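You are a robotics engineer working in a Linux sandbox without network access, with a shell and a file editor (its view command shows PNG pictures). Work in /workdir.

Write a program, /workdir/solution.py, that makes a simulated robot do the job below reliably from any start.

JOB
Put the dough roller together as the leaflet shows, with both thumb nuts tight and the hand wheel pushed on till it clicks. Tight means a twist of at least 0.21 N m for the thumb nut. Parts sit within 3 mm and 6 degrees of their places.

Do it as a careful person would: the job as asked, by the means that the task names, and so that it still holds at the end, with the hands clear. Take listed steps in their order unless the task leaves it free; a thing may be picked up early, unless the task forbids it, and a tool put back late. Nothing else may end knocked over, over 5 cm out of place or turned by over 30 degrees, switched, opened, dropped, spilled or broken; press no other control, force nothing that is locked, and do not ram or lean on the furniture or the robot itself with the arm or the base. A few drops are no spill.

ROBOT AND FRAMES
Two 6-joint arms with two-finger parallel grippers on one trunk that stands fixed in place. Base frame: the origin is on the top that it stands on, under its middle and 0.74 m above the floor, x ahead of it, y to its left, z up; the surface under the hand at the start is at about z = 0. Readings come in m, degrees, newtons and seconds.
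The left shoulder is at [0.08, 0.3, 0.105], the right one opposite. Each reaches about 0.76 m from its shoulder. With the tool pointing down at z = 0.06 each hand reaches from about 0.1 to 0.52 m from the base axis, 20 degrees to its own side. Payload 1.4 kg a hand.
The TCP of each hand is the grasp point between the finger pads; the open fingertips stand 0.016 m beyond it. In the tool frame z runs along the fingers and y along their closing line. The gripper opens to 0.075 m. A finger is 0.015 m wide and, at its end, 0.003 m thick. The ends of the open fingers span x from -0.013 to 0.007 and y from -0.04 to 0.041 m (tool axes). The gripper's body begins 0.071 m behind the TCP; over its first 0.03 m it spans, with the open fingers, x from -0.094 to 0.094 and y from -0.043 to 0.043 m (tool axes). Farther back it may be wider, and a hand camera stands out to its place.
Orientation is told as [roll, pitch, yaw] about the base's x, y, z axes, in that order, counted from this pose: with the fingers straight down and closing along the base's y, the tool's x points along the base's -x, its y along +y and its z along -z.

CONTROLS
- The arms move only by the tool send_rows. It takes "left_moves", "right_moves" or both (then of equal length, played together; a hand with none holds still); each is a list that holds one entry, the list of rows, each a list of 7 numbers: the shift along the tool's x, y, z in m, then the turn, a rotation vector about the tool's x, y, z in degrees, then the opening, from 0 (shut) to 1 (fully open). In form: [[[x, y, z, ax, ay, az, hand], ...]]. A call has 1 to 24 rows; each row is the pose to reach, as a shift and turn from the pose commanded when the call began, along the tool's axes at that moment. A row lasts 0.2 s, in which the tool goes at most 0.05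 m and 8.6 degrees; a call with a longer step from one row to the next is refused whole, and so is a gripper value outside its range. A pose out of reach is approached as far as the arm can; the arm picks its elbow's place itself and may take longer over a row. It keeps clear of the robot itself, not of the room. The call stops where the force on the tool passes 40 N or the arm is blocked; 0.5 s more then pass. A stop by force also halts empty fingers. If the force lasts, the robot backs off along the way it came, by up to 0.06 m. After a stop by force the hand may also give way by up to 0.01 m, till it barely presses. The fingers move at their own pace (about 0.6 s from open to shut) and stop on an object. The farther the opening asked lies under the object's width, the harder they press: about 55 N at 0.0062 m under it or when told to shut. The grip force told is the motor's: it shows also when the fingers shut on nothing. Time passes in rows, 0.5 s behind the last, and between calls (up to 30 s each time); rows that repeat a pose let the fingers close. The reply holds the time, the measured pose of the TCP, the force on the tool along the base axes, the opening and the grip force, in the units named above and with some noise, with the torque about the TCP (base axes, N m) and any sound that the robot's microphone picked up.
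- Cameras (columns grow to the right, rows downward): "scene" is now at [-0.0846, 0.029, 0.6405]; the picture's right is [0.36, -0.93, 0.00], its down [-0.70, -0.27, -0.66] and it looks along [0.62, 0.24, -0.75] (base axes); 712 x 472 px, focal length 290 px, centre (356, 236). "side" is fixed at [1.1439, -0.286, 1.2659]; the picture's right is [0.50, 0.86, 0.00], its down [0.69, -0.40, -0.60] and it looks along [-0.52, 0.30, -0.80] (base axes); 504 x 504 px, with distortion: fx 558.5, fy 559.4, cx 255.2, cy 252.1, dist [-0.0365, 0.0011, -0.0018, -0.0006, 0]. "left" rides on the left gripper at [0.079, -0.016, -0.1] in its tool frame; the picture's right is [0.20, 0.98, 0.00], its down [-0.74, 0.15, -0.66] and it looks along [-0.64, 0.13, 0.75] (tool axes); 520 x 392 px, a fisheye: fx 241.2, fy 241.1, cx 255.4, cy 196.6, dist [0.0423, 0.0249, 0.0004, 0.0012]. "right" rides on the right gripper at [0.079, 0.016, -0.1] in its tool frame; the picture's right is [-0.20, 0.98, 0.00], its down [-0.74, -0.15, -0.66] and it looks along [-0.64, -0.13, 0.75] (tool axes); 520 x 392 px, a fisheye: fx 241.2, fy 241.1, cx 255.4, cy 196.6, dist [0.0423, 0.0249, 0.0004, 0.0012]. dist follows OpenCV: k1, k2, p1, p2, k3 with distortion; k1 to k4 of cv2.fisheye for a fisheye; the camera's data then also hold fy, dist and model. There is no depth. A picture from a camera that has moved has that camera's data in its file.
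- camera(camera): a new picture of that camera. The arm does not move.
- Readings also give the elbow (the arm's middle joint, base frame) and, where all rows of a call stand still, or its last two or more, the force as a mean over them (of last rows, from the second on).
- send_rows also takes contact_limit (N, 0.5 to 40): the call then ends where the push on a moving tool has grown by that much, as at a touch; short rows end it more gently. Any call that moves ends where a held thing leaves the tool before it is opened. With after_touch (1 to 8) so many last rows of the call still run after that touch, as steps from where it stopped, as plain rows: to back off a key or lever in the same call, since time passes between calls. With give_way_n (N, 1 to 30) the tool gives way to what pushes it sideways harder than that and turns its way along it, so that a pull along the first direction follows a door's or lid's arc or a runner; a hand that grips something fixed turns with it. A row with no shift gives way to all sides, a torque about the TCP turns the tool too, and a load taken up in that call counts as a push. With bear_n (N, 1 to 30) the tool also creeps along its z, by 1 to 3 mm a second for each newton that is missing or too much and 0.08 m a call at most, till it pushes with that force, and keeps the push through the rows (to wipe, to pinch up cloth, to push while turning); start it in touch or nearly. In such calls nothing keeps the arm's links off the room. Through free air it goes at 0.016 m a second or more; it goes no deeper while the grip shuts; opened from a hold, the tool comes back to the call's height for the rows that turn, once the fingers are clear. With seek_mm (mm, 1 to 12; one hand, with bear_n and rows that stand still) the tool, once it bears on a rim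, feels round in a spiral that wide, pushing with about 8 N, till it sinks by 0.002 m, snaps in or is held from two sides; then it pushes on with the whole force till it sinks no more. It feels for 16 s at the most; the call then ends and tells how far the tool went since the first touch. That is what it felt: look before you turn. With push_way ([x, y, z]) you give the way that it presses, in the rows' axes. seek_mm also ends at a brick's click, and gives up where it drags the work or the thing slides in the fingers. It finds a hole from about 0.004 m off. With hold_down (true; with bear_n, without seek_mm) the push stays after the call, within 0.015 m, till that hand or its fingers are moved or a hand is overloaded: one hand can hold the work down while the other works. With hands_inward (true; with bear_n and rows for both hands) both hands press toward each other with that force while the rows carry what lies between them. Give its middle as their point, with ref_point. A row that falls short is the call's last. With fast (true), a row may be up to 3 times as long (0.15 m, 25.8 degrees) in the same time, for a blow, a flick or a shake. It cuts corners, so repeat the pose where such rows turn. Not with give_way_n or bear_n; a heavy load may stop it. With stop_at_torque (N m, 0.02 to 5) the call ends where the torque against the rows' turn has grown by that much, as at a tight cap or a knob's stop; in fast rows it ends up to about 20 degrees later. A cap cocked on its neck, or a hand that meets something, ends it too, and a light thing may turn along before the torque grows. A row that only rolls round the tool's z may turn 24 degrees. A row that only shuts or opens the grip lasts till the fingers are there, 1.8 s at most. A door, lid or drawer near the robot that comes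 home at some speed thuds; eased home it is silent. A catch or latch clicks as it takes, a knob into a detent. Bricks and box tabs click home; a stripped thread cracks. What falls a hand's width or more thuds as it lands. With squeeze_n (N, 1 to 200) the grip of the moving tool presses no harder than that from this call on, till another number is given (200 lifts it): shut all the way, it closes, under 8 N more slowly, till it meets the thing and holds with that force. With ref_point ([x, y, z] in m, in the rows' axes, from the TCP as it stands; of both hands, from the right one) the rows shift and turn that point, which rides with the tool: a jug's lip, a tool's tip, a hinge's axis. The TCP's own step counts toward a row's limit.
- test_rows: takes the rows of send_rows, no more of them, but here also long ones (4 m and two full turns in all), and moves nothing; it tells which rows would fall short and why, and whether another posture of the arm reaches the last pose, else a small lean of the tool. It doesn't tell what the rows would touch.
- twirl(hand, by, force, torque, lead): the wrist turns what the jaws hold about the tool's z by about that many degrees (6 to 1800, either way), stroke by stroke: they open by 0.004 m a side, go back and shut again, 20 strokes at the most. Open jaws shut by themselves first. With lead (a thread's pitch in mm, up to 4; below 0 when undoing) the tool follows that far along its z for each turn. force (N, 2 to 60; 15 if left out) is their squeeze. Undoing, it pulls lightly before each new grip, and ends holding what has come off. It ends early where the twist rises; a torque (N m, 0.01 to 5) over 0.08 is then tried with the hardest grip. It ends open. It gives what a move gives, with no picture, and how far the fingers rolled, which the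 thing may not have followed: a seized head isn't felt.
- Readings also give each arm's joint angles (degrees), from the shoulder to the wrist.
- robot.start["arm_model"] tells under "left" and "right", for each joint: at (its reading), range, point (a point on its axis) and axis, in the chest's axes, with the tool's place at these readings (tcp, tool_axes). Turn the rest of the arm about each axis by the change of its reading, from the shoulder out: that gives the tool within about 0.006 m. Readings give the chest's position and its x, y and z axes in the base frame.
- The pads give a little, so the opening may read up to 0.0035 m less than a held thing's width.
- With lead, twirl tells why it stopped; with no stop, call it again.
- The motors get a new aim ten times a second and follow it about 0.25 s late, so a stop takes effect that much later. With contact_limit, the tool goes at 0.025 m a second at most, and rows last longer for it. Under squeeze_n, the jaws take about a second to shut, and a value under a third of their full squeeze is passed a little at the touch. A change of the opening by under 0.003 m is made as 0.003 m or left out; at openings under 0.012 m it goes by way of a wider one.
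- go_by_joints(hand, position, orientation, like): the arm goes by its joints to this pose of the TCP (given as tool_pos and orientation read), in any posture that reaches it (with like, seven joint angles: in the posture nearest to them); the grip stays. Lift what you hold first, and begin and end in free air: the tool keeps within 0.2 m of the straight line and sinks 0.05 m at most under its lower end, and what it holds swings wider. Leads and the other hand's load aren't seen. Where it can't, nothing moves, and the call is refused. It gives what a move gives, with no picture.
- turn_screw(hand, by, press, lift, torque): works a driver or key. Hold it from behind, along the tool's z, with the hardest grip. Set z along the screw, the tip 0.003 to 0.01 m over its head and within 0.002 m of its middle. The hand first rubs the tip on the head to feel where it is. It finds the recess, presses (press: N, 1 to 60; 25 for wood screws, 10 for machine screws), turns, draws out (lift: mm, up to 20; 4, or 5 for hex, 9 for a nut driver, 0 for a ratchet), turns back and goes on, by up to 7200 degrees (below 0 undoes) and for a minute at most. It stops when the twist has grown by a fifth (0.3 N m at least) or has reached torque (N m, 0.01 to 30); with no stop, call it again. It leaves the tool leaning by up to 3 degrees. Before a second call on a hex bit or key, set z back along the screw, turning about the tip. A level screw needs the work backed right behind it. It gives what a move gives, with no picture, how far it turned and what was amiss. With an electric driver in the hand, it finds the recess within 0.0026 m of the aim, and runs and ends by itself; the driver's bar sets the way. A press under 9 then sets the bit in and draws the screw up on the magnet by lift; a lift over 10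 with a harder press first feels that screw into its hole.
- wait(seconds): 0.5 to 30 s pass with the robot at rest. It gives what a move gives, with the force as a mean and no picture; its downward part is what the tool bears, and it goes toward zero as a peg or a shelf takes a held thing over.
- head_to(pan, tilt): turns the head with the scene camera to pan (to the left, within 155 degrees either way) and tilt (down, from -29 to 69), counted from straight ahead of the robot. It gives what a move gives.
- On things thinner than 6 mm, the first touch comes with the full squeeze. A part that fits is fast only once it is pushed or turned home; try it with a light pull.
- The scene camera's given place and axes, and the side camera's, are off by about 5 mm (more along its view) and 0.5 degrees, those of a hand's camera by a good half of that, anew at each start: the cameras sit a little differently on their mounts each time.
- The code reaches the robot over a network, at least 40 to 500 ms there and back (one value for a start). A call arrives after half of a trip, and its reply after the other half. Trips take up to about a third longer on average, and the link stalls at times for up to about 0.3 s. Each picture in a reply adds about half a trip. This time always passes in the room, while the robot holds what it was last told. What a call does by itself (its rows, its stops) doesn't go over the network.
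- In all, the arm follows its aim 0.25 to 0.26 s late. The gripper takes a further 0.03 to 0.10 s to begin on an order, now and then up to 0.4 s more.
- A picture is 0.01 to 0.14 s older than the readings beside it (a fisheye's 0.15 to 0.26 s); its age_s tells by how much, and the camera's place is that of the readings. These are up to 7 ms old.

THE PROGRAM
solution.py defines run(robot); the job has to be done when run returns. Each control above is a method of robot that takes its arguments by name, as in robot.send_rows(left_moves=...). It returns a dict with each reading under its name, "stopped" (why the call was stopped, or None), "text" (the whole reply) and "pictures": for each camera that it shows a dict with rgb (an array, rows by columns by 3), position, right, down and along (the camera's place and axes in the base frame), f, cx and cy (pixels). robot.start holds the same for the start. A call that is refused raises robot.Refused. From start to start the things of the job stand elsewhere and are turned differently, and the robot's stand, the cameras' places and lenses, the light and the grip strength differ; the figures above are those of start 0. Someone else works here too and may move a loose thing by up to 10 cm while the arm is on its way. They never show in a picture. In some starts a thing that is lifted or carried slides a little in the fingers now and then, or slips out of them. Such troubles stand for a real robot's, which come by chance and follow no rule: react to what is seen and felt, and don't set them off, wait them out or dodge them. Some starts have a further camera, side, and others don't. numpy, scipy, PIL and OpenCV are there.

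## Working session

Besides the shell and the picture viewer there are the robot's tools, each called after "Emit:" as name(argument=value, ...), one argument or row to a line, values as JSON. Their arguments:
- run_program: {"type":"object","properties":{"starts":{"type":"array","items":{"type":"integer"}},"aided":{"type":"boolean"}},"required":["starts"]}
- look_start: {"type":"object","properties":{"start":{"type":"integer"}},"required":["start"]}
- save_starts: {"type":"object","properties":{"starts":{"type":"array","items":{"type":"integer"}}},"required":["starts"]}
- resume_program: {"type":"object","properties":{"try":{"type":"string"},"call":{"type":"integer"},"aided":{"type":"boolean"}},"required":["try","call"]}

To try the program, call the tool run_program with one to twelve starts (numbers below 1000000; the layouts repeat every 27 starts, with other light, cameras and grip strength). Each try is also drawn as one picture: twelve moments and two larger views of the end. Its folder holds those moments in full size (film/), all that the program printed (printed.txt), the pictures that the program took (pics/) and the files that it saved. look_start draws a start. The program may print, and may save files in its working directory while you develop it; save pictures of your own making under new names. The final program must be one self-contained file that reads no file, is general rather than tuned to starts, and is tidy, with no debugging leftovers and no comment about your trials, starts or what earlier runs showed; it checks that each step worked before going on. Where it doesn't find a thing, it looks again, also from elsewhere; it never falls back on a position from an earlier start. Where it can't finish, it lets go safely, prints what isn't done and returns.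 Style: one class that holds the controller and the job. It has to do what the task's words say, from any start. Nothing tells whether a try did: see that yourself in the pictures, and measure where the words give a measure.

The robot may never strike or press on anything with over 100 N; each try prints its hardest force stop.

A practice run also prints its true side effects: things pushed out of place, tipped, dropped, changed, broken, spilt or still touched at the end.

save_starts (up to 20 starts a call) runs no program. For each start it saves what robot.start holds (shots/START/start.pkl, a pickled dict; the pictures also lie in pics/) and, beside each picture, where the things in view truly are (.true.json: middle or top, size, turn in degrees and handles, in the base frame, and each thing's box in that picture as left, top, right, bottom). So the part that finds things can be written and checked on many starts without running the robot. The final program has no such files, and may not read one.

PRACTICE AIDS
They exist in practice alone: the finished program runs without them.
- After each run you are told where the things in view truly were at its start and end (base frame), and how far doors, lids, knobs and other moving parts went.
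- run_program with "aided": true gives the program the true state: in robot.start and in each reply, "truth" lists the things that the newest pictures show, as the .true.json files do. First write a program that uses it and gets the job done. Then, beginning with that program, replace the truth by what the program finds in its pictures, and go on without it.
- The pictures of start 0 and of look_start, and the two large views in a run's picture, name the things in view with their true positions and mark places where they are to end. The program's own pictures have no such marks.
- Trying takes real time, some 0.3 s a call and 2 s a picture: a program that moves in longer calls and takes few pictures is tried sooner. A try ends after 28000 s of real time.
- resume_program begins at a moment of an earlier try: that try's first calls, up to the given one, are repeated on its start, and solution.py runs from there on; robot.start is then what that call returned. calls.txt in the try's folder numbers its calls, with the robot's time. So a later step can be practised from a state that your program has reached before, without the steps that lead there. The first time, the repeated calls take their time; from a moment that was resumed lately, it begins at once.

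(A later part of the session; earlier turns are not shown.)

```bash
cd /workdir; cat src/h_work.py
```

```text
    # ------------------------------------------------------------ taking a part and putting it down

    def holding(self, arm):
        """Whether the fingers still have their part. One that is lost will be sought anew."""
        if arm.held and abs(arm.width - HANDLING[arm.held.kind].width) > 0.006:
            self.forget(arm.held)
            arm.held = None
        return arm.held is not None

    def pick(self, plan):
        """Looks at a part once more from close by, and takes it. False if it isn't in the hand afterwards."""
        arm, thing, kind, expected = plan.arm, plan.thing, plan.thing.kind, plan.thing.pose
        arm.opening = HANDLING[kind].gape
        self.travel(arm, self.posture(arm, shift(0.05 * Z) @ expected @ plan.tool))
        view = self.look(arm)
        confirmed = self.confirm(arm, view, thing)
        self.survey(view, expected[:3, 3], 0.2)
        target = thing.pose @ plan.tool
        if not confirmed:
            arm.failed.append(target)
            self.mistaken.append((kind, expected[:3, 3]))
        if not confirmed or thing.kind != kind or not np.isfinite(self.merit(arm, target[None], arm.opening, thing)[0]):
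            return False
        for height, slack in ((0.02, 8), (0, 2)):
            self.glide(arm, shift(height * Z) @ target)
            self.trim(arm, shift(height * Z) @ target, TIP, variance(2.5, 2.5, slack, 1.5, 1.5, 2), 2)
        if norm(apply(self.tool(arm), TIP) - apply(target, TIP)) < 0.008:
            self.set_fingers(arm, 0)
            thing.grip = inv(plan.grasp @ twist(gap(np.eye(4), inv(target) @ self.tool(arm)) * [1, 0, 1, 0, 1, 0]))
            arm.held = thing
            if not self.holding(arm):
                self.set_fingers(arm, HANDLING[kind].gape)
        self.rise(arm, 0.05)
        if not self.holding(arm):
            arm.failed.append(target)
            self.set_fingers(arm, FULL_OPENING)
            self.survey(self.look(arm), expected[:3, 3], 0.2)
        return arm.held is not None

    def let_go(self, arm, way=Z):
        """Opens the fingers a little, and draws them off the part."""
        thing, arm.held = arm.held, None
        thing.pose = self.tool(arm) @ thing.grip
        self.relax(arm)
        self.set_fingers(arm, HANDLING[thing.kind].width + 0.007)
        closing = self.tool(arm)[:3, 1]
        self.rise(arm, 0.05, unit(way - closing * (way @ closing)))

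    def put_down(self, arm, place):
        thing = arm.held
        self.travel(arm, self.posture(arm, shift(0.04 * Z) @ place @ inv(thing.grip)))
        if self.holding(arm):
            self.sight_held(arm, self.look(arm))
            for height in (0.012, -0.012):
                self.glide(arm, shift(height * Z) @ place @ inv(thing.grip), 0.2, free=False)
            self.let_go(arm)
            thing.pose = shift((thing.pose - place)[:3, 3] * [1, 1, 0]) @ place

    # ------------------------------------------------------------ putting a part in

    def tool_at(self, arm, seat, height):
        """Where the tool is when its part is that far from a seat."""
        return arm.frame @ shift(height * HANDLING[arm.held.kind].way) @ seat @ inv(arm.held.grip)

    def offset(self, arm, seat):
        """How far the held part is from a seat along its way in, and how far beside that way."""
        d, way = (inv(arm.frame) @ self.tool(arm) @ arm.held.grip - seat)[:3, 3], HANDLING[arm.held.kind].way
        return d @ way, norm(np.cross(d, way))

    def swung(self, arm, q, height):
        """A posture raised by the shoulder alone, which leaves all other joints where friction holds them."""
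        return q + LIFT * height / (self.motion(arm, (self.tool(arm, q) @ arm.held.grip)[:3, 3], q)[2] @ LIFT)

    def locate(self, arm):
        """Finds the frame and the held part in one picture. False if the part is gone."""
        view = self.look(arm)
        if self.holding(arm):
            self.sight_held(arm, view)
        self.sight_frame(arm, view)
        return arm.held is not None

    def line_up(self, arm, seat):
        """Brings the held part right before where it engages, by sight."""
        how = HANDLING[arm.held.kind]
        for _ in range(4):
            if not self.locate(arm):
                return False
            entry = self.posture(arm, self.tool_at(arm, seat, how.entry))
            if np.isnan(entry).any():
                return False
            hover = self.tool(arm, self.swung(arm, entry, 0.006)) if how.way[2] else self.tool_at(arm, seat, how.entry + 0.005)
            if self.offset(arm, seat)[0] > how.entry + 0.015:
                self.glide(arm, hover)
            elif not self.trim(arm, hover, arm.held.grip[:3, 3], how.tolerance):
                break
        return self.holding(arm)

    def let_down(self, arm, seat, sweep):
        """Moves the part in with a light push, and slides it by `sweep` as it bears on. False if it doesn't go in."""
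        how = HANDLING[arm.held.kind]
        depth = how.entry - 0.016 - self.offset(arm, seat)[0]
        if how.way[2]:
            self.follow(arm, [self.swung(arm, arm.q, depth)], 0.15, free=False, relax=not sweep.any())
        else:
            self.glide(arm, shift(depth * arm.frame[:3, :3] @ how.way) @ self.tool(arm), 0.15, free=False)
        if sweep.any():
            tools = shift(np.outer(np.linspace(0.2, 1, 5), sweep) - 0.008 * Z) @ self.tool(arm)
            self.follow(arm, self.posture(arm, tools), pause=1, free=False)
        if not self.locate(arm):
            return False
        height, beside = self.offset(arm, seat)
        if height > how.entry - 0.0035 or beside > 0.004:
            return False
        fall = self.release(arm, arm.held, seat[None], inv(arm.held.grip)[None])[0][0]
        if arm.held.kind != "nut" and height > fall + 0.002:
            self.glide(arm, self.tool_at(arm, seat, fall if fall else -0.005), 0.2, free=False)
        return self.holding(arm)

    def put_in(self, arm, seat):
        """Puts the held part into its seat, or else back where it came from. True if it was let go in the seat."""
        thing, how = arm.held, HANDLING[arm.held.kind]
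        self.travel(arm, self.posture(arm, self.tool_at(arm, seat, how.above)))
        sight = unit((self.tool(arm) @ arm.mount)[:3, 2] * [1, 1, 0]) * (thing.kind == "nut")
        for nudge in (0, 0.0015, 0, -0.0015, 0.003, -0.003):
            if not self.holding(arm) or not self.line_up(arm, shift(nudge * X - 0.0025 * sight @ self.frame[:3, :3]) @ seat):
                break
            if self.let_down(arm, seat, 0.008 * sight):
                self.let_go(arm, Z if how.way[2] else -self.tool(arm)[:3, 2])
                self.set_fingers(arm, FULL_OPENING)
                return True
            if arm.held:
                self.glide(arm, self.tool_at(arm, seat, how.entry + 0.008))
        if self.holding(arm):
            arm.failed.append(self.tool_at(arm, seat, how.above - 0.01))
            self.rise(arm, 0.03, self.frame[:3, :3] @ how.way)
            self.put_down(arm, thing.pose)
        return False

    def inspect(self, arm, thing, seat, heights):
        """Seeks a part at about these heights over its seat. Gives its pose from the seat, or None."""
        view = self.look(arm)
        self.sight_frame(arm, view)
        way, others = HANDLING[thing.kind].way, self.screens(arm, view, thing.pose)
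        spread = variance(*(0.6 + 2.4 * np.abs(way @ seat[:3, :3])), 2, 2, 1)
        fits = [fit(view, SHAPES[thing.kind], inv(view.pose) @ arm.frame @ shift(h * way) @ seat, spread, others) for h in heights]
        found = max(fits, key=lambda f: f.quality + 0.1 * (f is fits[0]))
        return gap(seat, inv(arm.frame) @ view.pose @ found.pose) if found.quality > 0.45 and found.support > 15 else None

    def check(self, arm, thing, seat):
        """Whether a part that was let go has come to rest where it should. If not, it counts as loose again."""
        how = HANDLING[thing.kind]
        d = self.inspect(arm, thing, seat, how.loose + np.arange(0, how.entry - how.loose + 0.006, 0.006))
        self.forget(thing)
        thing.pose = self.frame @ seat
        self.fitted.append(thing)
        return True

    # ------------------------------------------------------------ the nuts and the wheel

    def stroke(self, arm, nut):
        """The longest clockwise run of grasps round a nut that the arm can follow."""
        best, score = [], -np.inf
        for lean in range(0, 51, 5):
            grasps = holds([NUT_RIM], np.arange(270, -270, -STROKE_STEP), [lean], 0)[0]
            tools = shift([[0 * Z], [0.012 * Z]]) @ nut.pose @ grasps
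            fine = (self.ease(arm, tools) > -0.3).all(0)
            if fine.any():
                fine[fine] = (self.room(arm, self.posture(arm, tools[:, fine]), 0.046, nut) > TOUCH).all(0)
            for run in np.split(np.arange(len(fine)), np.flatnonzero(np.diff(fine)) + 1):
                run = run[max(len(run) - 25, 0) // 2:][:25]
                if fine[run[0]] and len(run) - lean / 8 > score:
                    best, score = grasps[run], len(run) - lean / 8
        return best

    def tighten(self, arm, path):
        """Turns a nut in small steps with the full grip, till it resists enough. Gives the twist that it took."""
        self.set_fingers(arm, 0)
        twists = []
        for before, q in zip(path, path[1:]):
            self.play(arm, [self.rest(arm, q) + np.clip((q - before) / rad(0.05), -1, 1) * PLAY] * 2)
            twists.append(self.reply[arm.name + "_torque"][2] - WRIST_DRAG)
            if min(twists[-2:]) > TWIST or self.reply["stopped"]:
                break
        return max(twists)

    def screw(self, nut, seat):
        """Runs a nut down stroke by stroke, with a light grip that slips once it is seated, and then tightens it."""
        seat = shift(seat[:3, 3])
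        nut.pose = self.frame @ seat
        arm, grasps = max(((arm, self.stroke(arm, nut)) for arm in self.arms),
                          key=lambda way: len(way[1]) - 100 * norm((nut.pose[:3, 3] - arm_base(way[0].side))[:2]))
        if len(grasps) < 4:
            raise RuntimeError("there is no room to turn a nut")
        height, arm.opening = HANDLING["nut"].loose, 0.048
        self.travel(arm, self.posture(arm, nut.pose @ shift(0.04 * Z) @ grasps[0]))
        self.sight_frame(arm, self.look(arm))
        self.glide(arm, arm.frame @ seat @ shift(height * Z) @ grasps[0])
        for count in range(20 + 600 // len(grasps)):
            d = self.inspect(arm, nut, seat, height + np.array([0, -0.002, 0.002]))
            before, height = height, height - 0.0003 if d is None else d[2]
            stud = arm.frame @ seat @ shift((height - 0.001) * Z)
            self.trim(arm, stud @ grasps[0], TIP, variance(2, 2, 2.5, 2, 2, 5), 1)
            if height < 0.002 and before - height < 1e-5 * len(grasps) or height < -0.002:
                tools = stud @ turned(Z, np.arange(0, -STROKE_STEP * min(len(grasps) - 1, 8), -1.5)) @ grasps[0]
                twist = self.tighten(arm, self.posture(arm, tools))
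            else:
                self.set_fingers(arm, 0.029)
                self.follow(arm, self.posture(arm, stud @ grasps[::-2][::-1]), free=False, relax=False)
                twist = 0
            self.relax(arm)
            self.set_fingers(arm, 0.048)
            if twist > TWIST:
                self.rise(arm, 0.05)
                return
            path = self.posture(arm, stud @ grasps[::2])
            self.follow(arm, path[np.abs(path - arm.q).max(1).argmin()::-1])
        raise RuntimeError("a nut didn't get tight")

    def press(self, arm, force):
        """Pushes with the fingertips for a moment, by laying the aim beyond them."""
        bend = self.bend(arm, arm.q, force, apply(self.tool(arm), TIP))
        self.play(arm, [self.rest(arm, arm.q) + bend + np.clip(bend, -0.7 * PLAY, 0.7 * PLAY)] * 4, 0.3)
        self.play(arm, [self.rest(arm, arm.q)] * 2, 0.5)

    def push_on(self, wheel, seat):
        """Pushes the wheel along its shaft, with a finger on either side of the hub, till it clicks."""
        R = Rotation.from_euler("ZXZ", [(a, -90 - b, c) for a, b, c in product(range(-20, 21, 10), range(0, 31, 10), range(0, 360, 30))],
                                degrees=True).as_matrix()
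        tools = pose(R, seat[:3, 3] - 0.009 * Y - R @ [0.001, 0, 0.016])
        for _ in range(3):
            merit = [np.min([self.merit(arm, self.frame @ shift(-d * Y) @ tools, 0.022, None) for d in (0.004, 0.05)], 0)
                     - 30 * (1 - R[:, 1, 2]) for arm in self.arms]
            if not np.isfinite(np.max(merit)):
                break
            k, n = np.unravel_index(np.argmax(merit), np.shape(merit))
            arm, tool, self.snapped = self.arms[k], tools[n], False
            arm.opening = 0.022
            self.travel(arm, self.posture(arm, self.frame @ shift(-0.05 * Y) @ tool))
            for d in (0.03, 0.02):
                self.sight_frame(arm, self.look(arm))
                self.glide(arm, arm.frame @ shift(-d * Y) @ tool)
                self.trim(arm, arm.frame @ shift(-d * Y) @ tool, TIP, variance(1.5, 3, 1.5, 3, 3, 3))
            self.glide(arm, arm.frame @ shift(0.005 * Y) @ tool, 0.15, free=False)
            for force in range(8, 37, 4):
                if not self.snapped:
                    self.press(arm, force * arm.frame[:3, 1])
            self.rise(arm, 0.05, -self.frame[:3, 1])
            if self.snapped:
                return
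            arm.failed.append(self.frame @ tool)
        raise RuntimeError("the wheel didn't click")

    # ------------------------------------------------------------ the job

    def find_frame(self, picture):
        view = self.scene_view(picture)
        for found in spot(view, "frame", np.array([0.38, 0.12]), 0.25, 2)[:1]:
            if found.quality > 0.65:
                self.frame = planar(*found.pose[:2, 3], wrap(yaw_of(found.pose), np.pi))
                self.fixtures = [(SHAPES["frame"], self.frame), (SHAPES["mast"], np.eye(4))]

    def get_ready(self):
        """Finds the frame, learns where the hands' cameras sit, and seeks the parts."""
        pictures = self.robot.start["pictures"]
        self.find_frame(pictures["scene"])
        for pan in (0, 40, -30):
            if self.frame is None:
                self.find_frame(self.look_round(pan, 50))
        if self.frame is None:
            raise RuntimeError("the roller's frame wasn't found")
        for arm in self.arms:
            arm.mount, arm.frame = find_mount(view_of(pictures[arm.name]), arm.side, arm.width)[0], self.frame
            self.sight_frame(arm, self.hand_view(arm, pictures[arm.name]))
            self.anchor(arm)
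        self.find_tins(self.scene_view(self.look_round(-45, 50)))
        self.search([kind for kind, _ in STEPS])

    def fit_part(self, kind, seat):
        """Gets a part of this kind into a seat, trying anew after whatever goes amiss."""
        for arm in self.arms:
            arm.failed = []
        for _ in range(12):
            for _ in range(2):
                if not any(t.kind == kind for t in self.things):
                    self.search([kind])
                    self.mistaken = []
            things = [t for t in self.things if t.kind == kind]
            if not things:
                raise RuntimeError(f"no {kind} was found")
            gives = [self.giving(arm, things[0], seat) for arm in self.arms]
            plan = max((self.plan(thing, gives) for thing in things), key=lambda plan: plan.merit)
            if not np.isfinite(plan.merit):
                raise RuntimeError(f"the {kind} can't be reached")
            if not self.pick(plan):
                continue
            if plan.stop is not None:
                self.put_down(plan.arm, plan.stop)
            elif self.put_in(plan.arm, plan.seat) and self.check(plan.arm, plan.thing, plan.seat):
                return plan.thing
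        raise RuntimeError(f"the {kind} couldn't be put in")

    def withdraw(self):
        """Puts back what is still held, and takes the hands clear."""
        for arm in self.arms:
            if self.holding(arm):
                self.put_down(arm, arm.held.pose)
        for arm in self.arms:
            self.travel(arm, self.parked(arm))

    def work(self):
        undone = [(kind, seat) for kind, seats in STEPS for seat in seats]
        try:
            self.get_ready()
            while undone:
                kind, seat = undone[0]
                thing = self.fit_part(kind, seat)
                if kind == "nut":
                    self.screw(thing, seat)
                elif kind == "wheel":
                    self.push_on(thing, seat)
                undone.pop(0)
        except (RuntimeError, self.robot.Refused) as trouble:
            print(f"Stopped: {trouble}. Not done: {', '.join(kind for kind, _ in undone)}.")
        if self.frame is not None:
            self.withdraw()


def run(robot):
    Assembler(robot).work()
```

```bash
cd /workdir; cat src/b_shape.py src/c_models.py; cat dev/harness.py
```

```text
# ---------------------------------------------------------------- solids and their edges

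PLAIN, WHITE, RED, BLUE, BLACK, BRASS = range(6)


def box(x0, x1, y0, y1, z0, z1, tint=PLAIN, fillet=0.0, weight=1.0):
    a, b = np.array([x0, y0, z0]) / 1e3, np.array([x1, y1, z1]) / 1e3
    return Record(mid=(a + b) / 2, half=np.abs(b - a) / 2, axis=None, tint=tint, fillet=fillet / 1e3,
                  weight=weight, cut=False)


def rod(axis, u, v, radius, low, high, tint=PLAIN, weight=1.0, cut=False):
    """A cylinder along a coordinate axis; u and v are its other two coordinates."""
    return Record(mid=np.insert([u / 1e3, v / 1e3], axis, (low + high) / 2e3),
                  half=np.insert([radius / 1e3] * 2, axis, abs(high - low) / 2e3),
                  axis=axis, tint=tint, fillet=0.0, weight=weight, cut=cut)


def clearance(solid, P):
    """Signed distance of points from a solid."""
    d = [np.abs(P[..., k] - solid.mid[k]) for k in range(3)]
    if solid.axis is None:
        d = np.array([a - half for a, half in zip(d, solid.half)])
    else:
        k, i, j = solid.axis, (solid.axis + 1) % 3, (solid.axis + 2) % 3
        d = np.array([d[k] - solid.half[k], np.hypot(d[i], d[j]) - solid.half[i]])
    return norm(np.maximum(d, 0), axis=0) + np.minimum(d.max(0), 0)


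def distance(shape, P):
    d = np.min([clearance(s, P) for s in shape.solids], 0)
    for s in shape.cuts:
        d = np.maximum(d, -clearance(s, P))
    return d


def edge_samples(solid, step):
    """Rows of place, tangent, the two faces' normals, rounding radius, flank (of a rod) and weight."""
    mid, half, fillet, rows = solid.mid, solid.half, solid.fillet, []

    def spread(length):
        count = max(2, round(length / step))
        return (2 * np.arange(count)[:, None] + 1) / count - 1

    def add(P, tangent, first, second, radius, flank):
        rows.append(np.hstack([np.broadcast_to(a, (len(P), np.shape(a)[-1]))
                               for a in (P, tangent, first, second, [radius, flank, solid.weight])]))

    for k in range(3) if solid.axis is None else [solid.axis]:
        e, u, v = np.roll(AXES, -k, 0)
        along = mid + spread(2 * half[k]) * (half[k] - fillet) * e
        for a in (-1, 1):
            if solid.axis is None:
                for b in (-1, 1):
                    add(along + (a * u + b * v) * (half - fillet), e, a * u, b * v, fillet, 0)
                continue
            radius = half @ u
            angle = np.pi * spread(max(2 * np.pi * radius, 10 * step))
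            out = np.cos(angle) * u + np.sin(angle) * v
            add(mid + a * half * e + radius * out, np.cross(e, out), a * e, -out if solid.cut else out, 0, 0)
            if not solid.cut:
                add(along, e, u, v, radius, a)
    return np.vstack(rows)


def shape_of(parts, step=0.002):
    """A model: its solids, and points on the edges that remain when they are joined."""
    shape = Record(solids=[s for s in parts if not s.cut], cuts=[s for s in parts if s.cut], step=step, outlines={})
    rows = np.vstack([edge_samples(s, step) for s in parts if s.weight])
    first, second, radius, flank = rows[:, 6:9], rows[:, 9:12], rows[:, 12:13], rows[:, 13]
    corner = rows[:, :3] + radius * (first + second)
    filled = [distance(shape, corner + 1.5e-4 * (a * first + b * second)) < 0 for a, b in product((-1, 1), repeat=2)]
    rows = rows[(flank != 0) | filled[0] & (np.sum(filled, 0) % 2 == 1)]
    shape.P, shape.tangent, shape.first, shape.second = (rows[:, k:k + 3] for k in (0, 3, 6, 9))
    shape.radius, shape.flank, shape.weight = rows[:, 12:].T
    shape.mid = np.array([s.mid for s in shape.solids])
    shape.half = np.array([s.half - 0.4 * s.fillet - 1e-4 for s in shape.solids])
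    shape.round = np.array([(np.arange(3) != s.axis) & (s.axis is not None) for s in shape.solids])
    shape.tint = np.array([s.tint for s in shape.solids])
    low, high = (shape.mid - shape.half).min(0), (shape.mid + shape.half).max(0)
    shape.centre, shape.extent = (low + high) / 2, (high - low) / 2
    return shape


def ray_hits(shape, eye, rays):
    """How far along each ray (in its own length) it enters each solid; inf where it misses."""
    start, rays = eye - shape.mid, np.where(np.abs(rays) < 1e-9, 1e-9, rays)
    near, far = -np.inf, np.inf
    for k in range(3):
        middle, width = -start[:, k] / rays[:, k:k + 1], shape.half[:, k] / np.abs(rays[:, k:k + 1])
        near, far = np.maximum(near, middle - width), np.minimum(far, middle + width)
    rods = shape.round.any(1)
    if rods.any():
        plane, start = shape.round[rods], start[rods]
        a, b = rays ** 2 @ plane.T, rays @ (start * plane).T
        square = b * b - a * ((start ** 2 * plane).sum(1) - (shape.half[rods] * plane).max(1) ** 2)
        root = np.sqrt(np.maximum(square, 0))
        near[:, rods] = np.where(square > 0, np.maximum(near[:, rods], (-b - root) / a), np.inf)
        far[:, rods] = np.minimum(far[:, rods], (root - b) / a)
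    return np.where((near < far) & (far > 0), near, np.inf)


def seen_edges(shape, eye):
    """The edge points that the shape itself doesn't hide: index, place, outward direction."""
    sight = shape.P - eye
    faces = (shape.first * sight).sum(1) < 0, (shape.second * sight).sum(1) < 0
    out, ridge = unit(np.cross(shape.tangent, sight)), unit(shape.first + shape.second)
    out *= np.where(shape.flank != 0, shape.flank, np.sign((out * ridge).sum(1) + 1e-12))[:, None]
    rim = (faces[0] != faces[1]) | (shape.flank != 0)
    square = sight - shape.tangent * (sight * shape.tangent).sum(1, keepdims=True)
    near = np.minimum(shape.radius / norm(square, axis=1), 1)[:, None]
    P = shape.P + shape.radius[:, None] * np.where(rim[:, None], np.sqrt(1 - near ** 2) * out - near * unit(square), ridge)
    index = np.flatnonzero(faces[0] | rim)
    rays = P[index] - eye
    index = index[ray_hits(shape, eye, rays).min(1) > 1 - 6e-4 / norm(rays, axis=1)]
    return index, P[index], out[index]


def outline(shape, eye, count=80):
    """Points where a coloured solid ends, seen from about there: place, outward direction, tint."""
    direction, level = np.round(4 * unit(eye - shape.centre)), round(2 * np.log2(norm(eye - shape.centre)))
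    key = (*direction, level)
    if key not in shape.outlines:
        eye = shape.centre + unit(direction + 0.01) * 2 ** (level / 2)
        index, P, out = seen_edges(shape, eye)
        hits = [ray_hits(shape, eye, P + way * 0.002 * out - eye) for way in (-1, 1)]
        inner, outer = (np.where(np.isfinite(h.min(1)), shape.tint[h.argmin(1)], PLAIN) for h in hits)
        share = norm(np.cross(shape.tangent[index], unit(P - eye)), axis=1) * (inner != PLAIN) * (inner != outer)
        share = share / np.sqrt(np.bincount(inner, share)[inner] + 1e-9)
        pick = np.searchsorted(np.cumsum(share), (np.arange(count) + 0.5) / count * share.sum())
        shape.outlines[key] = np.column_stack([P, out, inner])[pick] if len(P) else np.zeros((count, 7))
    return shape.outlines[key]


# ---------------------------------------------------------------- the things, in millimetres
# Each is modelled as it sits in the roller: x away from the robot, y along the rollers to the gears, z up.

CHEEK, STUD, PLATE_X, PLATE_Y = 116.0, 28.3, 68.0, 80.5
SLOT_FLOOR, POST_TOP, STUD_TOP, PIN_TOP, REST_TOP, REST_PIN_TOP = 47.7, 135.9, 159.2, 145.2, 75.6, 86.9
BRASS_HEIGHT, BLUE_HEIGHT, NUT_SEAT = 20.0, 48.0, 145.0


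def frame_solids():
    solids = [box(-104, 104, -140, 140, 0, 4, WHITE)]
    for s in (-1, 1):
        solids += [box(-39.6, 39.6, s * 108.1, s * 123.9, 4, SLOT_FLOOR, RED, 0.9),
                   box(s * 34.6, s * 39.9, -108.1, 108.1, 4, 37.1, RED, 0.5),
                   rod(2, STUD, s * CHEEK, 3.9, POST_TOP, STUD_TOP), rod(2, -STUD, s * CHEEK, 3.6, POST_TOP, PIN_TOP, weight=0.3)]
        for r in (-1, 1):
            solids += [box(r * 15.7, r * 39.6, s * 108.1, s * 123.9, SLOT_FLOOR, POST_TOP, RED, 0.9),
                       box(r * 48.4, r * 88.5, s * 72.8, s * 88.4, 4, REST_TOP, PLAIN, 0.6),
                       rod(2, r * PLATE_X, s * PLATE_Y, 3, REST_TOP, REST_PIN_TOP)]
    return solids


def block_solids(height, tint, grooves):
    return ([box(-14.4, 14.4, -8.8, 8.8, 0, height, tint, 0.3)]
            + [box(-20.4, 20.4, s * 8.8, s * 12.7, 0, height, tint, 0.3) for s in (-1, 1)]
            + [rod(1, 0, z, 6.5, -12.7, 12.7, cut=True) for z in grooves])


def roller_solids(stub):
    return [rod(1, 0, 0, 22.2, -90.1, 90.1, WHITE), rod(1, 0, 0, 13, -98.3, 98.3), rod(1, 0, 0, 5.9, -stub, 133.5),
            rod(1, 0, 0, 25.5, 133.5, 141.7, BLACK, 0.05)]


def bridge_solids():
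    solids = [box(-11.2, 11.2, -104, 104, 5, 6, WHITE), box(-10.7, 10.7, -69.5, 69.5, 6, 19.9, BLACK, 0.7)]
    for s in (-1, 1):
        solids += [box(-40.4, 40.4, s * 104, s * 128.3, 5, 6, WHITE), box(-40.4, 40.4, s * 104, s * 128.3, 0, 4.5, weight=0)]
        solids += [rod(2, r * STUD, s * CHEEK, 4.4, 5, 6, cut=True) for r in (-1, 1)]
    return solids


SHAPES = {
    "frame": shape_of(frame_solids()),
    "bearing": shape_of(block_solids(BRASS_HEIGHT, BRASS, [BRASS_HEIGHT]), 0.001),
    "cap": shape_of(block_solids(BRASS_HEIGHT, BRASS, [0]), 0.001),
    "block": shape_of(block_solids(BLUE_HEIGHT, BLUE, [0, BLUE_HEIGHT]), 0.001),
    "drive roller": shape_of(roller_solids(154.5) + [rod(1, 0, 0, 8.5, -136.5, -132.5)]),
    "upper roller": shape_of(roller_solids(134.5)),
    "bridge": shape_of(bridge_solids(), 0.0015),
    "nut": shape_of([rod(2, 0, 0, 15.7, 5.5, 16.8, BLACK, 0.4), rod(2, 0, 0, 10.3, 0, 5.5, weight=0.3),
                     rod(2, 0, 0, 4.6, 0, 16.8, cut=True)], 0.001),
    "plate": shape_of([box(-27.5, 27.5, -95.7, 95.7, 0, 10, WHITE, 0.3)]
                      + [rod(2, 0, s * PLATE_Y, 4.5, 0, 10, cut=True) for s in (-1, 1)], 0.0015),
    "wheel": shape_of([rod(1, 0, 0, 42, -8, 8, RED), rod(1, 0, 0, 16, -9, 9, RED), rod(1, 0, 0, 7.3, -9, 9, cut=True),
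                       rod(1, 0, 33.5, 8, -37, -8, BLACK, 0.3)] + [rod(1, 0, 0, 33.9, s * 7, s * 8, cut=True) for s in (-1, 1)], 0.0015),
    "tin": shape_of([rod(2, 0, 0, 66, 0, 164, weight=0.5), rod(2, 0, 0, 67.5, 155, 164), rod(2, 0, 0, 66.4, 48, 108),
                     rod(2, 0, 0, 12, 164, 178)], 0.005),
    "mast": shape_of([rod(2, 0, 0, 45, 0, 650)], 0.05),
    "leaflet": shape_of([box(0, 3, -212, 212, 0, 303, WHITE)], 0.006),
}

# How each thing stands at the start, above its place on the table.
RESTS = {kind: np.eye(4) for kind in SHAPES} | {
    "drive roller": shift(0.033 * Z), "upper roller": shift(0.033 * Z), "wheel": shift(0.0505 * Z),
    "leaflet": pose(rot(rad(30) * Y))}

# The turn about the upright after which a thing looks the same, or within which it is sought.
PERIODS = {"nut": 0.1, "bearing": np.pi, "cap": np.pi, "block": np.pi, "plate": np.pi, "bridge": np.pi,
           "frame": np.pi, "leaflet": np.pi}

# The left hand's camera in the tool frame, and its fingers' outlines from their inner faces. The right is mirrored.
MOUNT = pose(Rotation.from_matrix([[0.20282, -0.73845, -0.64308], [0.97922, 0.15315, 0.13296],
                                   [0.0003, -0.65669, 0.75416]]).as_matrix(), [0.07905, -0.0161, -0.1001])
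FINGERS = np.array([
    [[5.6, 24.3, -68.0], [7.1, 22.7, -49.3], [7.1, 7.1, -12.4], [7.3, 2.5, 12.9],
     [-4.0, 0.3, 15.3], [-19.7, 0.5, -2.1], [-45.7, 2.0, -33.2], [-80.0, 2.0, -68.0]],
    [[6.6, -25.0, -61.5], [6.8, -24.9, -54.4], [6.6, -7.4, -12.3], [7.1, -2.8, 11.7],
     [-3.0, 0.2, 14.4], [-20.8, -0.3, -2.9], [-51.7, -1.9, -46.6], [-80.0, -2.0, -68.0]]]) / 1e3
FULL_OPENING = 0.075




# ================= dev harness
import pickle, base64, time, traceback, functools
np.set_printoptions(suppress=True, linewidth=200, precision=2)
MMDEG = np.array([1e3] * 3 + [180 / np.pi] * 3)
LOG = Record(calls=0, depth=0, view=None, drawn=[], t0=time.time(), parts=0, A=None, extra=None, texts=[], fits=[], plays=False, screwing=False, file=open('log.txt', 'w'))
COLS = [(0, 255, 0), (0, 255, 255), (255, 0, 255), (255, 255, 0)]


def say(*a):
    print("%4d" % LOG.calls + "  " * LOG.depth, *a, flush=True, file=LOG.file)
    if a[0] in ("END", "LOST", "STOPPED", "TEXT", "tighten"):
        print("%4d" % LOG.calls, *a, flush=True)


class Counted:
    def __init__(self, robot):
        self.r, self.start, self.Refused = robot, robot.start, robot.Refused

    def __getattr__(self, name):
        def call(**k):
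            out = getattr(self.r, name)(**k)
            LOG.calls += 1
            if out.get("clock", 0) > CAP:
                raise KeyboardInterrupt
            if out.get("stopped"):
                say("STOPPED", name, out["stopped"])
            if "out of reach" in out.get("text", ""):
                say("REACH", [l for l in out["text"].splitlines() if "out of reach" in l])
            for l in out.get("text", "").splitlines():
                if l.strip() and "joints allow" not in l and "out of reach" not in l and not l.startswith(("clock", "left_", "right_", "chest", "head pan", "stops so far")) and name != "camera" and not l.startswith("stopped"):
                    say("TEXT", name, l[:200])
                    LOG.texts.append(l)
            return out
        return call


def overlay(view, shape, T, col):
    if LOG.view is not view.rgb:
        LOG.view, LOG.im = view.rgb, cv2.resize(view.rgb, None, fx=2, fy=2, interpolation=cv2.INTER_CUBIC)
    P = edges_in(view, shape, T)[0]
    if len(P):
        for u in (project(view, apply(T, P)) + .5) * 2 - .5:
            cv2.circle(LOG.im, (int(round(u[0])), int(round(u[1]))), 0, COLS[col], -1)
    cv2.imwrite("o%04d.jpg" % LOG.calls, (LOG.im[::-1, ::-1] if view.fisheye else LOG.im)[..., ::-1], [1, 88])


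def traced(name, before=None, after=None):
    f = getattr(Assembler, name)

    def g(self, *a, **k):
        memo = before(self, *a, **k) if before else None
        LOG.depth += 1
        try:
            out = f(self, *a, **k)
        finally:
            LOG.depth -= 1
        if after:
            after(self, out, memo, *a, **k)
        return out
    setattr(Assembler, name, g)


def dump(A, tag):
    kinds = {id(s): k for k, s in SHAPES.items()}
    d = {k: v for k, v in vars(A).items() if k not in ("robot", "reply", "fixtures", "get_ready")}
    d["fixtures"] = [(kinds.get(id(s)) or s, T) for s, T in A.fixtures]
    pickle.dump((LOG.calls, d, LOG.extra), open("s%04d_%s.pkl" % (LOG.calls, tag.replace(" ", "")), "wb"))


_fit = fit
def fit(*a, **k):
    LOG.fit = _fit(*a, **k)
    LOG.fits = LOG.fits[-30:] + [LOG.fit]
    return LOG.fit


def force(A, arm):
    return "F %s w %.1f" % (np.round(A.reply[arm.name + "_ft_force"], 0), arm.width * 1e3)


def a_sight(A, out, memo, arm, view, shape, T, doubt):
    kind = next((k for k, s in SHAPES.items() if s is shape), "?")
    say("sight", arm.name, kind, "q %.2f n %d" % (LOG.fit.quality, LOG.fit.support), None if out is None else gap(T, out) * MMDEG,
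        "err", np.degrees(arm.error[:6]), arm.error[6:] * 1e3)
    overlay(view, shape, inv(view.pose) @ (T if out is None else out), 2 * (out is None))


def a_held(A, out, memo, arm, view):
    say("held", out, "q %.2f n %d" % (LOG.fit.quality, LOG.fit.support), gap(memo, arm.held.grip) * MMDEG)
    overlay(Record(**vars(view) | {"free": view.whole}), SHAPES[arm.held.kind], inv(arm.mount) @ arm.held.grip, 1)


DATA, DOWN4 = [], pose(DOWN)
def a_play(A, out, memo, arm, *a, **k):
    DATA.append((LOG.calls, arm.side, arm.held and arm.held.kind, arm.held and arm.held.grip, memo, arm.q, arm.aim, A.reply[arm.name + "_ft_force"], A.reply[arm.name + "_torque"]))
    if LOG.plays:
        say("step", "yaw %.1f" % np.degrees(yaw_of(A.tool(arm) @ DOWN4)), force(A, arm), A.reply[arm.name + "_grip_force"], A.reply[arm.name + "_torque"], np.degrees(arm.aim - arm.q))
traced("play", lambda A, arm, *a, **k: arm.q, a_play)


def a_follow(A, out, memo, arm, path, *a, **k):
    if VERBOSE:
        say("follow", arm.name, len(path), "moved", np.degrees(path[-1] - memo), "miss", np.degrees(arm.q - path[-1]), force(A, arm))


def b_part(A, kind, seat):
    LOG.extra = None
    dump(A, kind)
    if LOG.parts >= PARTS:
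        raise KeyboardInterrupt
    LOG.parts += 1
    say("=====", kind, seat[:3, 3] * 1e3, "clock", A.reply["clock"], "real %.0f" % (time.time() - LOG.t0))


def b_pick(A, p):
    say("pick", p.arm.name, p.thing.kind, "at", p.thing.pose[:3, 3] * 1e3, "yaw %.0f" % np.degrees(yaw_of(p.thing.pose)), "merit %.2f" % p.merit,
        "z", p.grasp[:3, 2], "stop", None if p.stop is None else p.stop[:2, 3])


def b_put(A, arm, seat):
    LOG.extra = (arm.name, seat)
    dump(A, "put")
    say("put_in")


def a_down(A, out, memo, arm, seat, sweep):
    say("let_down", out, "at", gap(arm.frame @ seat, A.tool(arm) @ arm.held.grip) * MMDEG if arm.held else None, force(A, arm))


traced("sight", None, a_sight)
traced("sight_held", lambda A, arm, view: arm.held.grip, a_held)
traced("follow", lambda A, arm, *a, **k: arm.q, a_follow)
traced("fit_part", b_part)
traced("pick", b_pick, lambda A, out, m, p: say("picked", out, force(A, p.arm)))
traced("put_in", b_put, lambda A, out, m, *a: say("put", out))
def b_inspect(A, *a):
    LOG.fits = []
def a_inspect(A, out, memo, arm, thing, seat, heights):
    fits = LOG.fits[-len(heights):]
    best = max(fits, key=lambda f: f.quality + 0.1 * (f is fits[0]))
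    say("inspect", thing.kind, "q", np.array([f.quality for f in fits]), "n %d" % best.support, None if out is None else out * MMDEG)
    overlay(LOG.last, SHAPES[thing.kind], best.pose, 1)
traced("inspect", b_inspect, a_inspect)
traced("hand_view", None, lambda A, out, *a: setattr(LOG, "last", out))
traced("put_down", lambda A, *a: say("put_down"))
traced("let_go", lambda A, *a: say("let_go"))
traced("let_down", lambda A, arm, seat, sweep: say("let_down from", gap(arm.frame @ seat, A.tool(arm) @ arm.held.grip) * MMDEG), a_down)
traced("trim", lambda A, arm, T, point, *a: gap(A.tool(arm) @ shift(point), T @ shift(point)) * MMDEG,
       lambda A, out, m, arm, T, point, *a: say("trim", out, m, "->", gap(A.tool(arm) @ shift(point), T @ shift(point)) * MMDEG))
traced("route", None, lambda A, out, m, arm, goal: say("route", arm.name, len(out), "to", np.degrees(goal).round(0)))
traced("survey", lambda A, *a, **k: len(A.things), lambda A, out, n, *a, **k: n != len(A.things) and say("known", " ".join("%s(%d,%d)" % (t.kind[:5], *t.pose[:2, 3] * 1e3) for t in A.things)))
traced("search", lambda A, kinds: say("search", kinds[:2]), lambda A, out, m, kinds: say("missing", {k: A.missing([k]) for k in kinds if A.missing([k])}))
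traced("find_tins", None, lambda A, *a: say("tins", [(T[:2, 3] * 1e3).round() for s, T in A.fixtures if s is SHAPES["tin"]]))
traced("holding", lambda A, arm: arm.held, lambda A, out, m, arm: m and not out and say("LOST", m.kind, "w %.1f" % (arm.width * 1e3), "at", A.tool(arm)[:3, 3] * 1e3))
traced("stroke", None, lambda A, out, m, arm, nut: say("stroke", arm.name, len(out) * STROKE_STEP, out[0][:3, 2] if len(out) else None))
traced("tighten", lambda A, *a: (dump(A, "tighten"), setattr(LOG, "plays", True)), lambda A, out, m, *a: (say("tighten", out), setattr(LOG, "plays", False)))
traced("press", lambda A, arm, f: A.tool(arm), lambda A, out, m, arm, f: say("press", f, "moved", gap(m, A.tool(arm)) * MMDEG, A.snapped))
traced("relax", lambda A, arm: LOG.screwing and say("turned", force(A, arm), A.reply[arm.name + "_grip_force"], A.reply[arm.name + "_torque"], np.degrees(arm.aim - arm.q)))
traced("screw", lambda A, *a: (dump(A, "screw"), setattr(LOG, "screwing", True)), lambda A, *a: setattr(LOG, "screwing", False))
traced("push_on", lambda A, *a: dump(A, "push"))

_fit_part, _screw, _push = Assembler.fit_part, Assembler.screw, Assembler.push_on
SEEN = {}
def d_fit_part(A, kind, seat):
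    n = SEEN[kind] = SEEN.get(kind, -1) + 1
    done = [t for t in A.fitted if t.kind == kind]
    if n < len(done):
        return done[n]
    if A.only is None or kind.split()[0] in A.only:
        return _fit_part(A, kind, seat)
def d_after(f):
    def g(A, thing, seat):
        global TWIST
        if thing is not None and not getattr(thing, "done", False):
            if A.only and "strip" in A.only and SEEN["nut"] == 1:
                TWIST = 1.2
            f(A, thing, seat)
            thing.done = True
    return g
Assembler.fit_part, Assembler.screw, Assembler.push_on = d_fit_part, d_after(_screw), d_after(_push)


def run(robot):
    A = LOG.A = Assembler(Counted(robot))
    A.only = None
    if ONLY and "left_tool_pos" in robot.start:
        here = np.r_[robot.start["left_tool_pos"], robot.start["right_tool_pos"]]
        key = min(ONLY, key=lambda k: norm(here - k))
        A.only = ONLY[key] if norm(here - key) < 0.002 else None
        say("only", A.only)
    try:
        if RESUME:
            LOG.calls, d, extra = pickle.loads(base64.b64decode(RESUME))
            d["fixtures"] = [(SHAPES[s] if isinstance(s, str) else s, T) for s, T in d["fixtures"]]
            vars(A).update(d)
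            A.get_ready = lambda: None
            if "left_tool_pos" in robot.start:
                A.take(robot.start)
            else:
                A.take(A.robot.wait(seconds=0.5))
            script(A, extra)
        else:
            A.work()
    except KeyboardInterrupt:
        say("dev stop")
    except Exception:
        traceback.print_exc(file=__import__("sys").stdout)
    LOG.extra = None
    dump(A, "end")
    pickle.dump(DATA, open("data.pkl", "wb"))
    say("END fitted", len(A.fitted), "clock", A.reply["clock"], "real %.0f" % (time.time() - LOG.t0))


def script(A, extra):
    if extra:
        arm = next(a for a in A.arms if a.name == extra[0])
        thing = arm.held
        A.put_in(arm, extra[1]) and A.check(arm, thing, extra[1])
    A.work()
```

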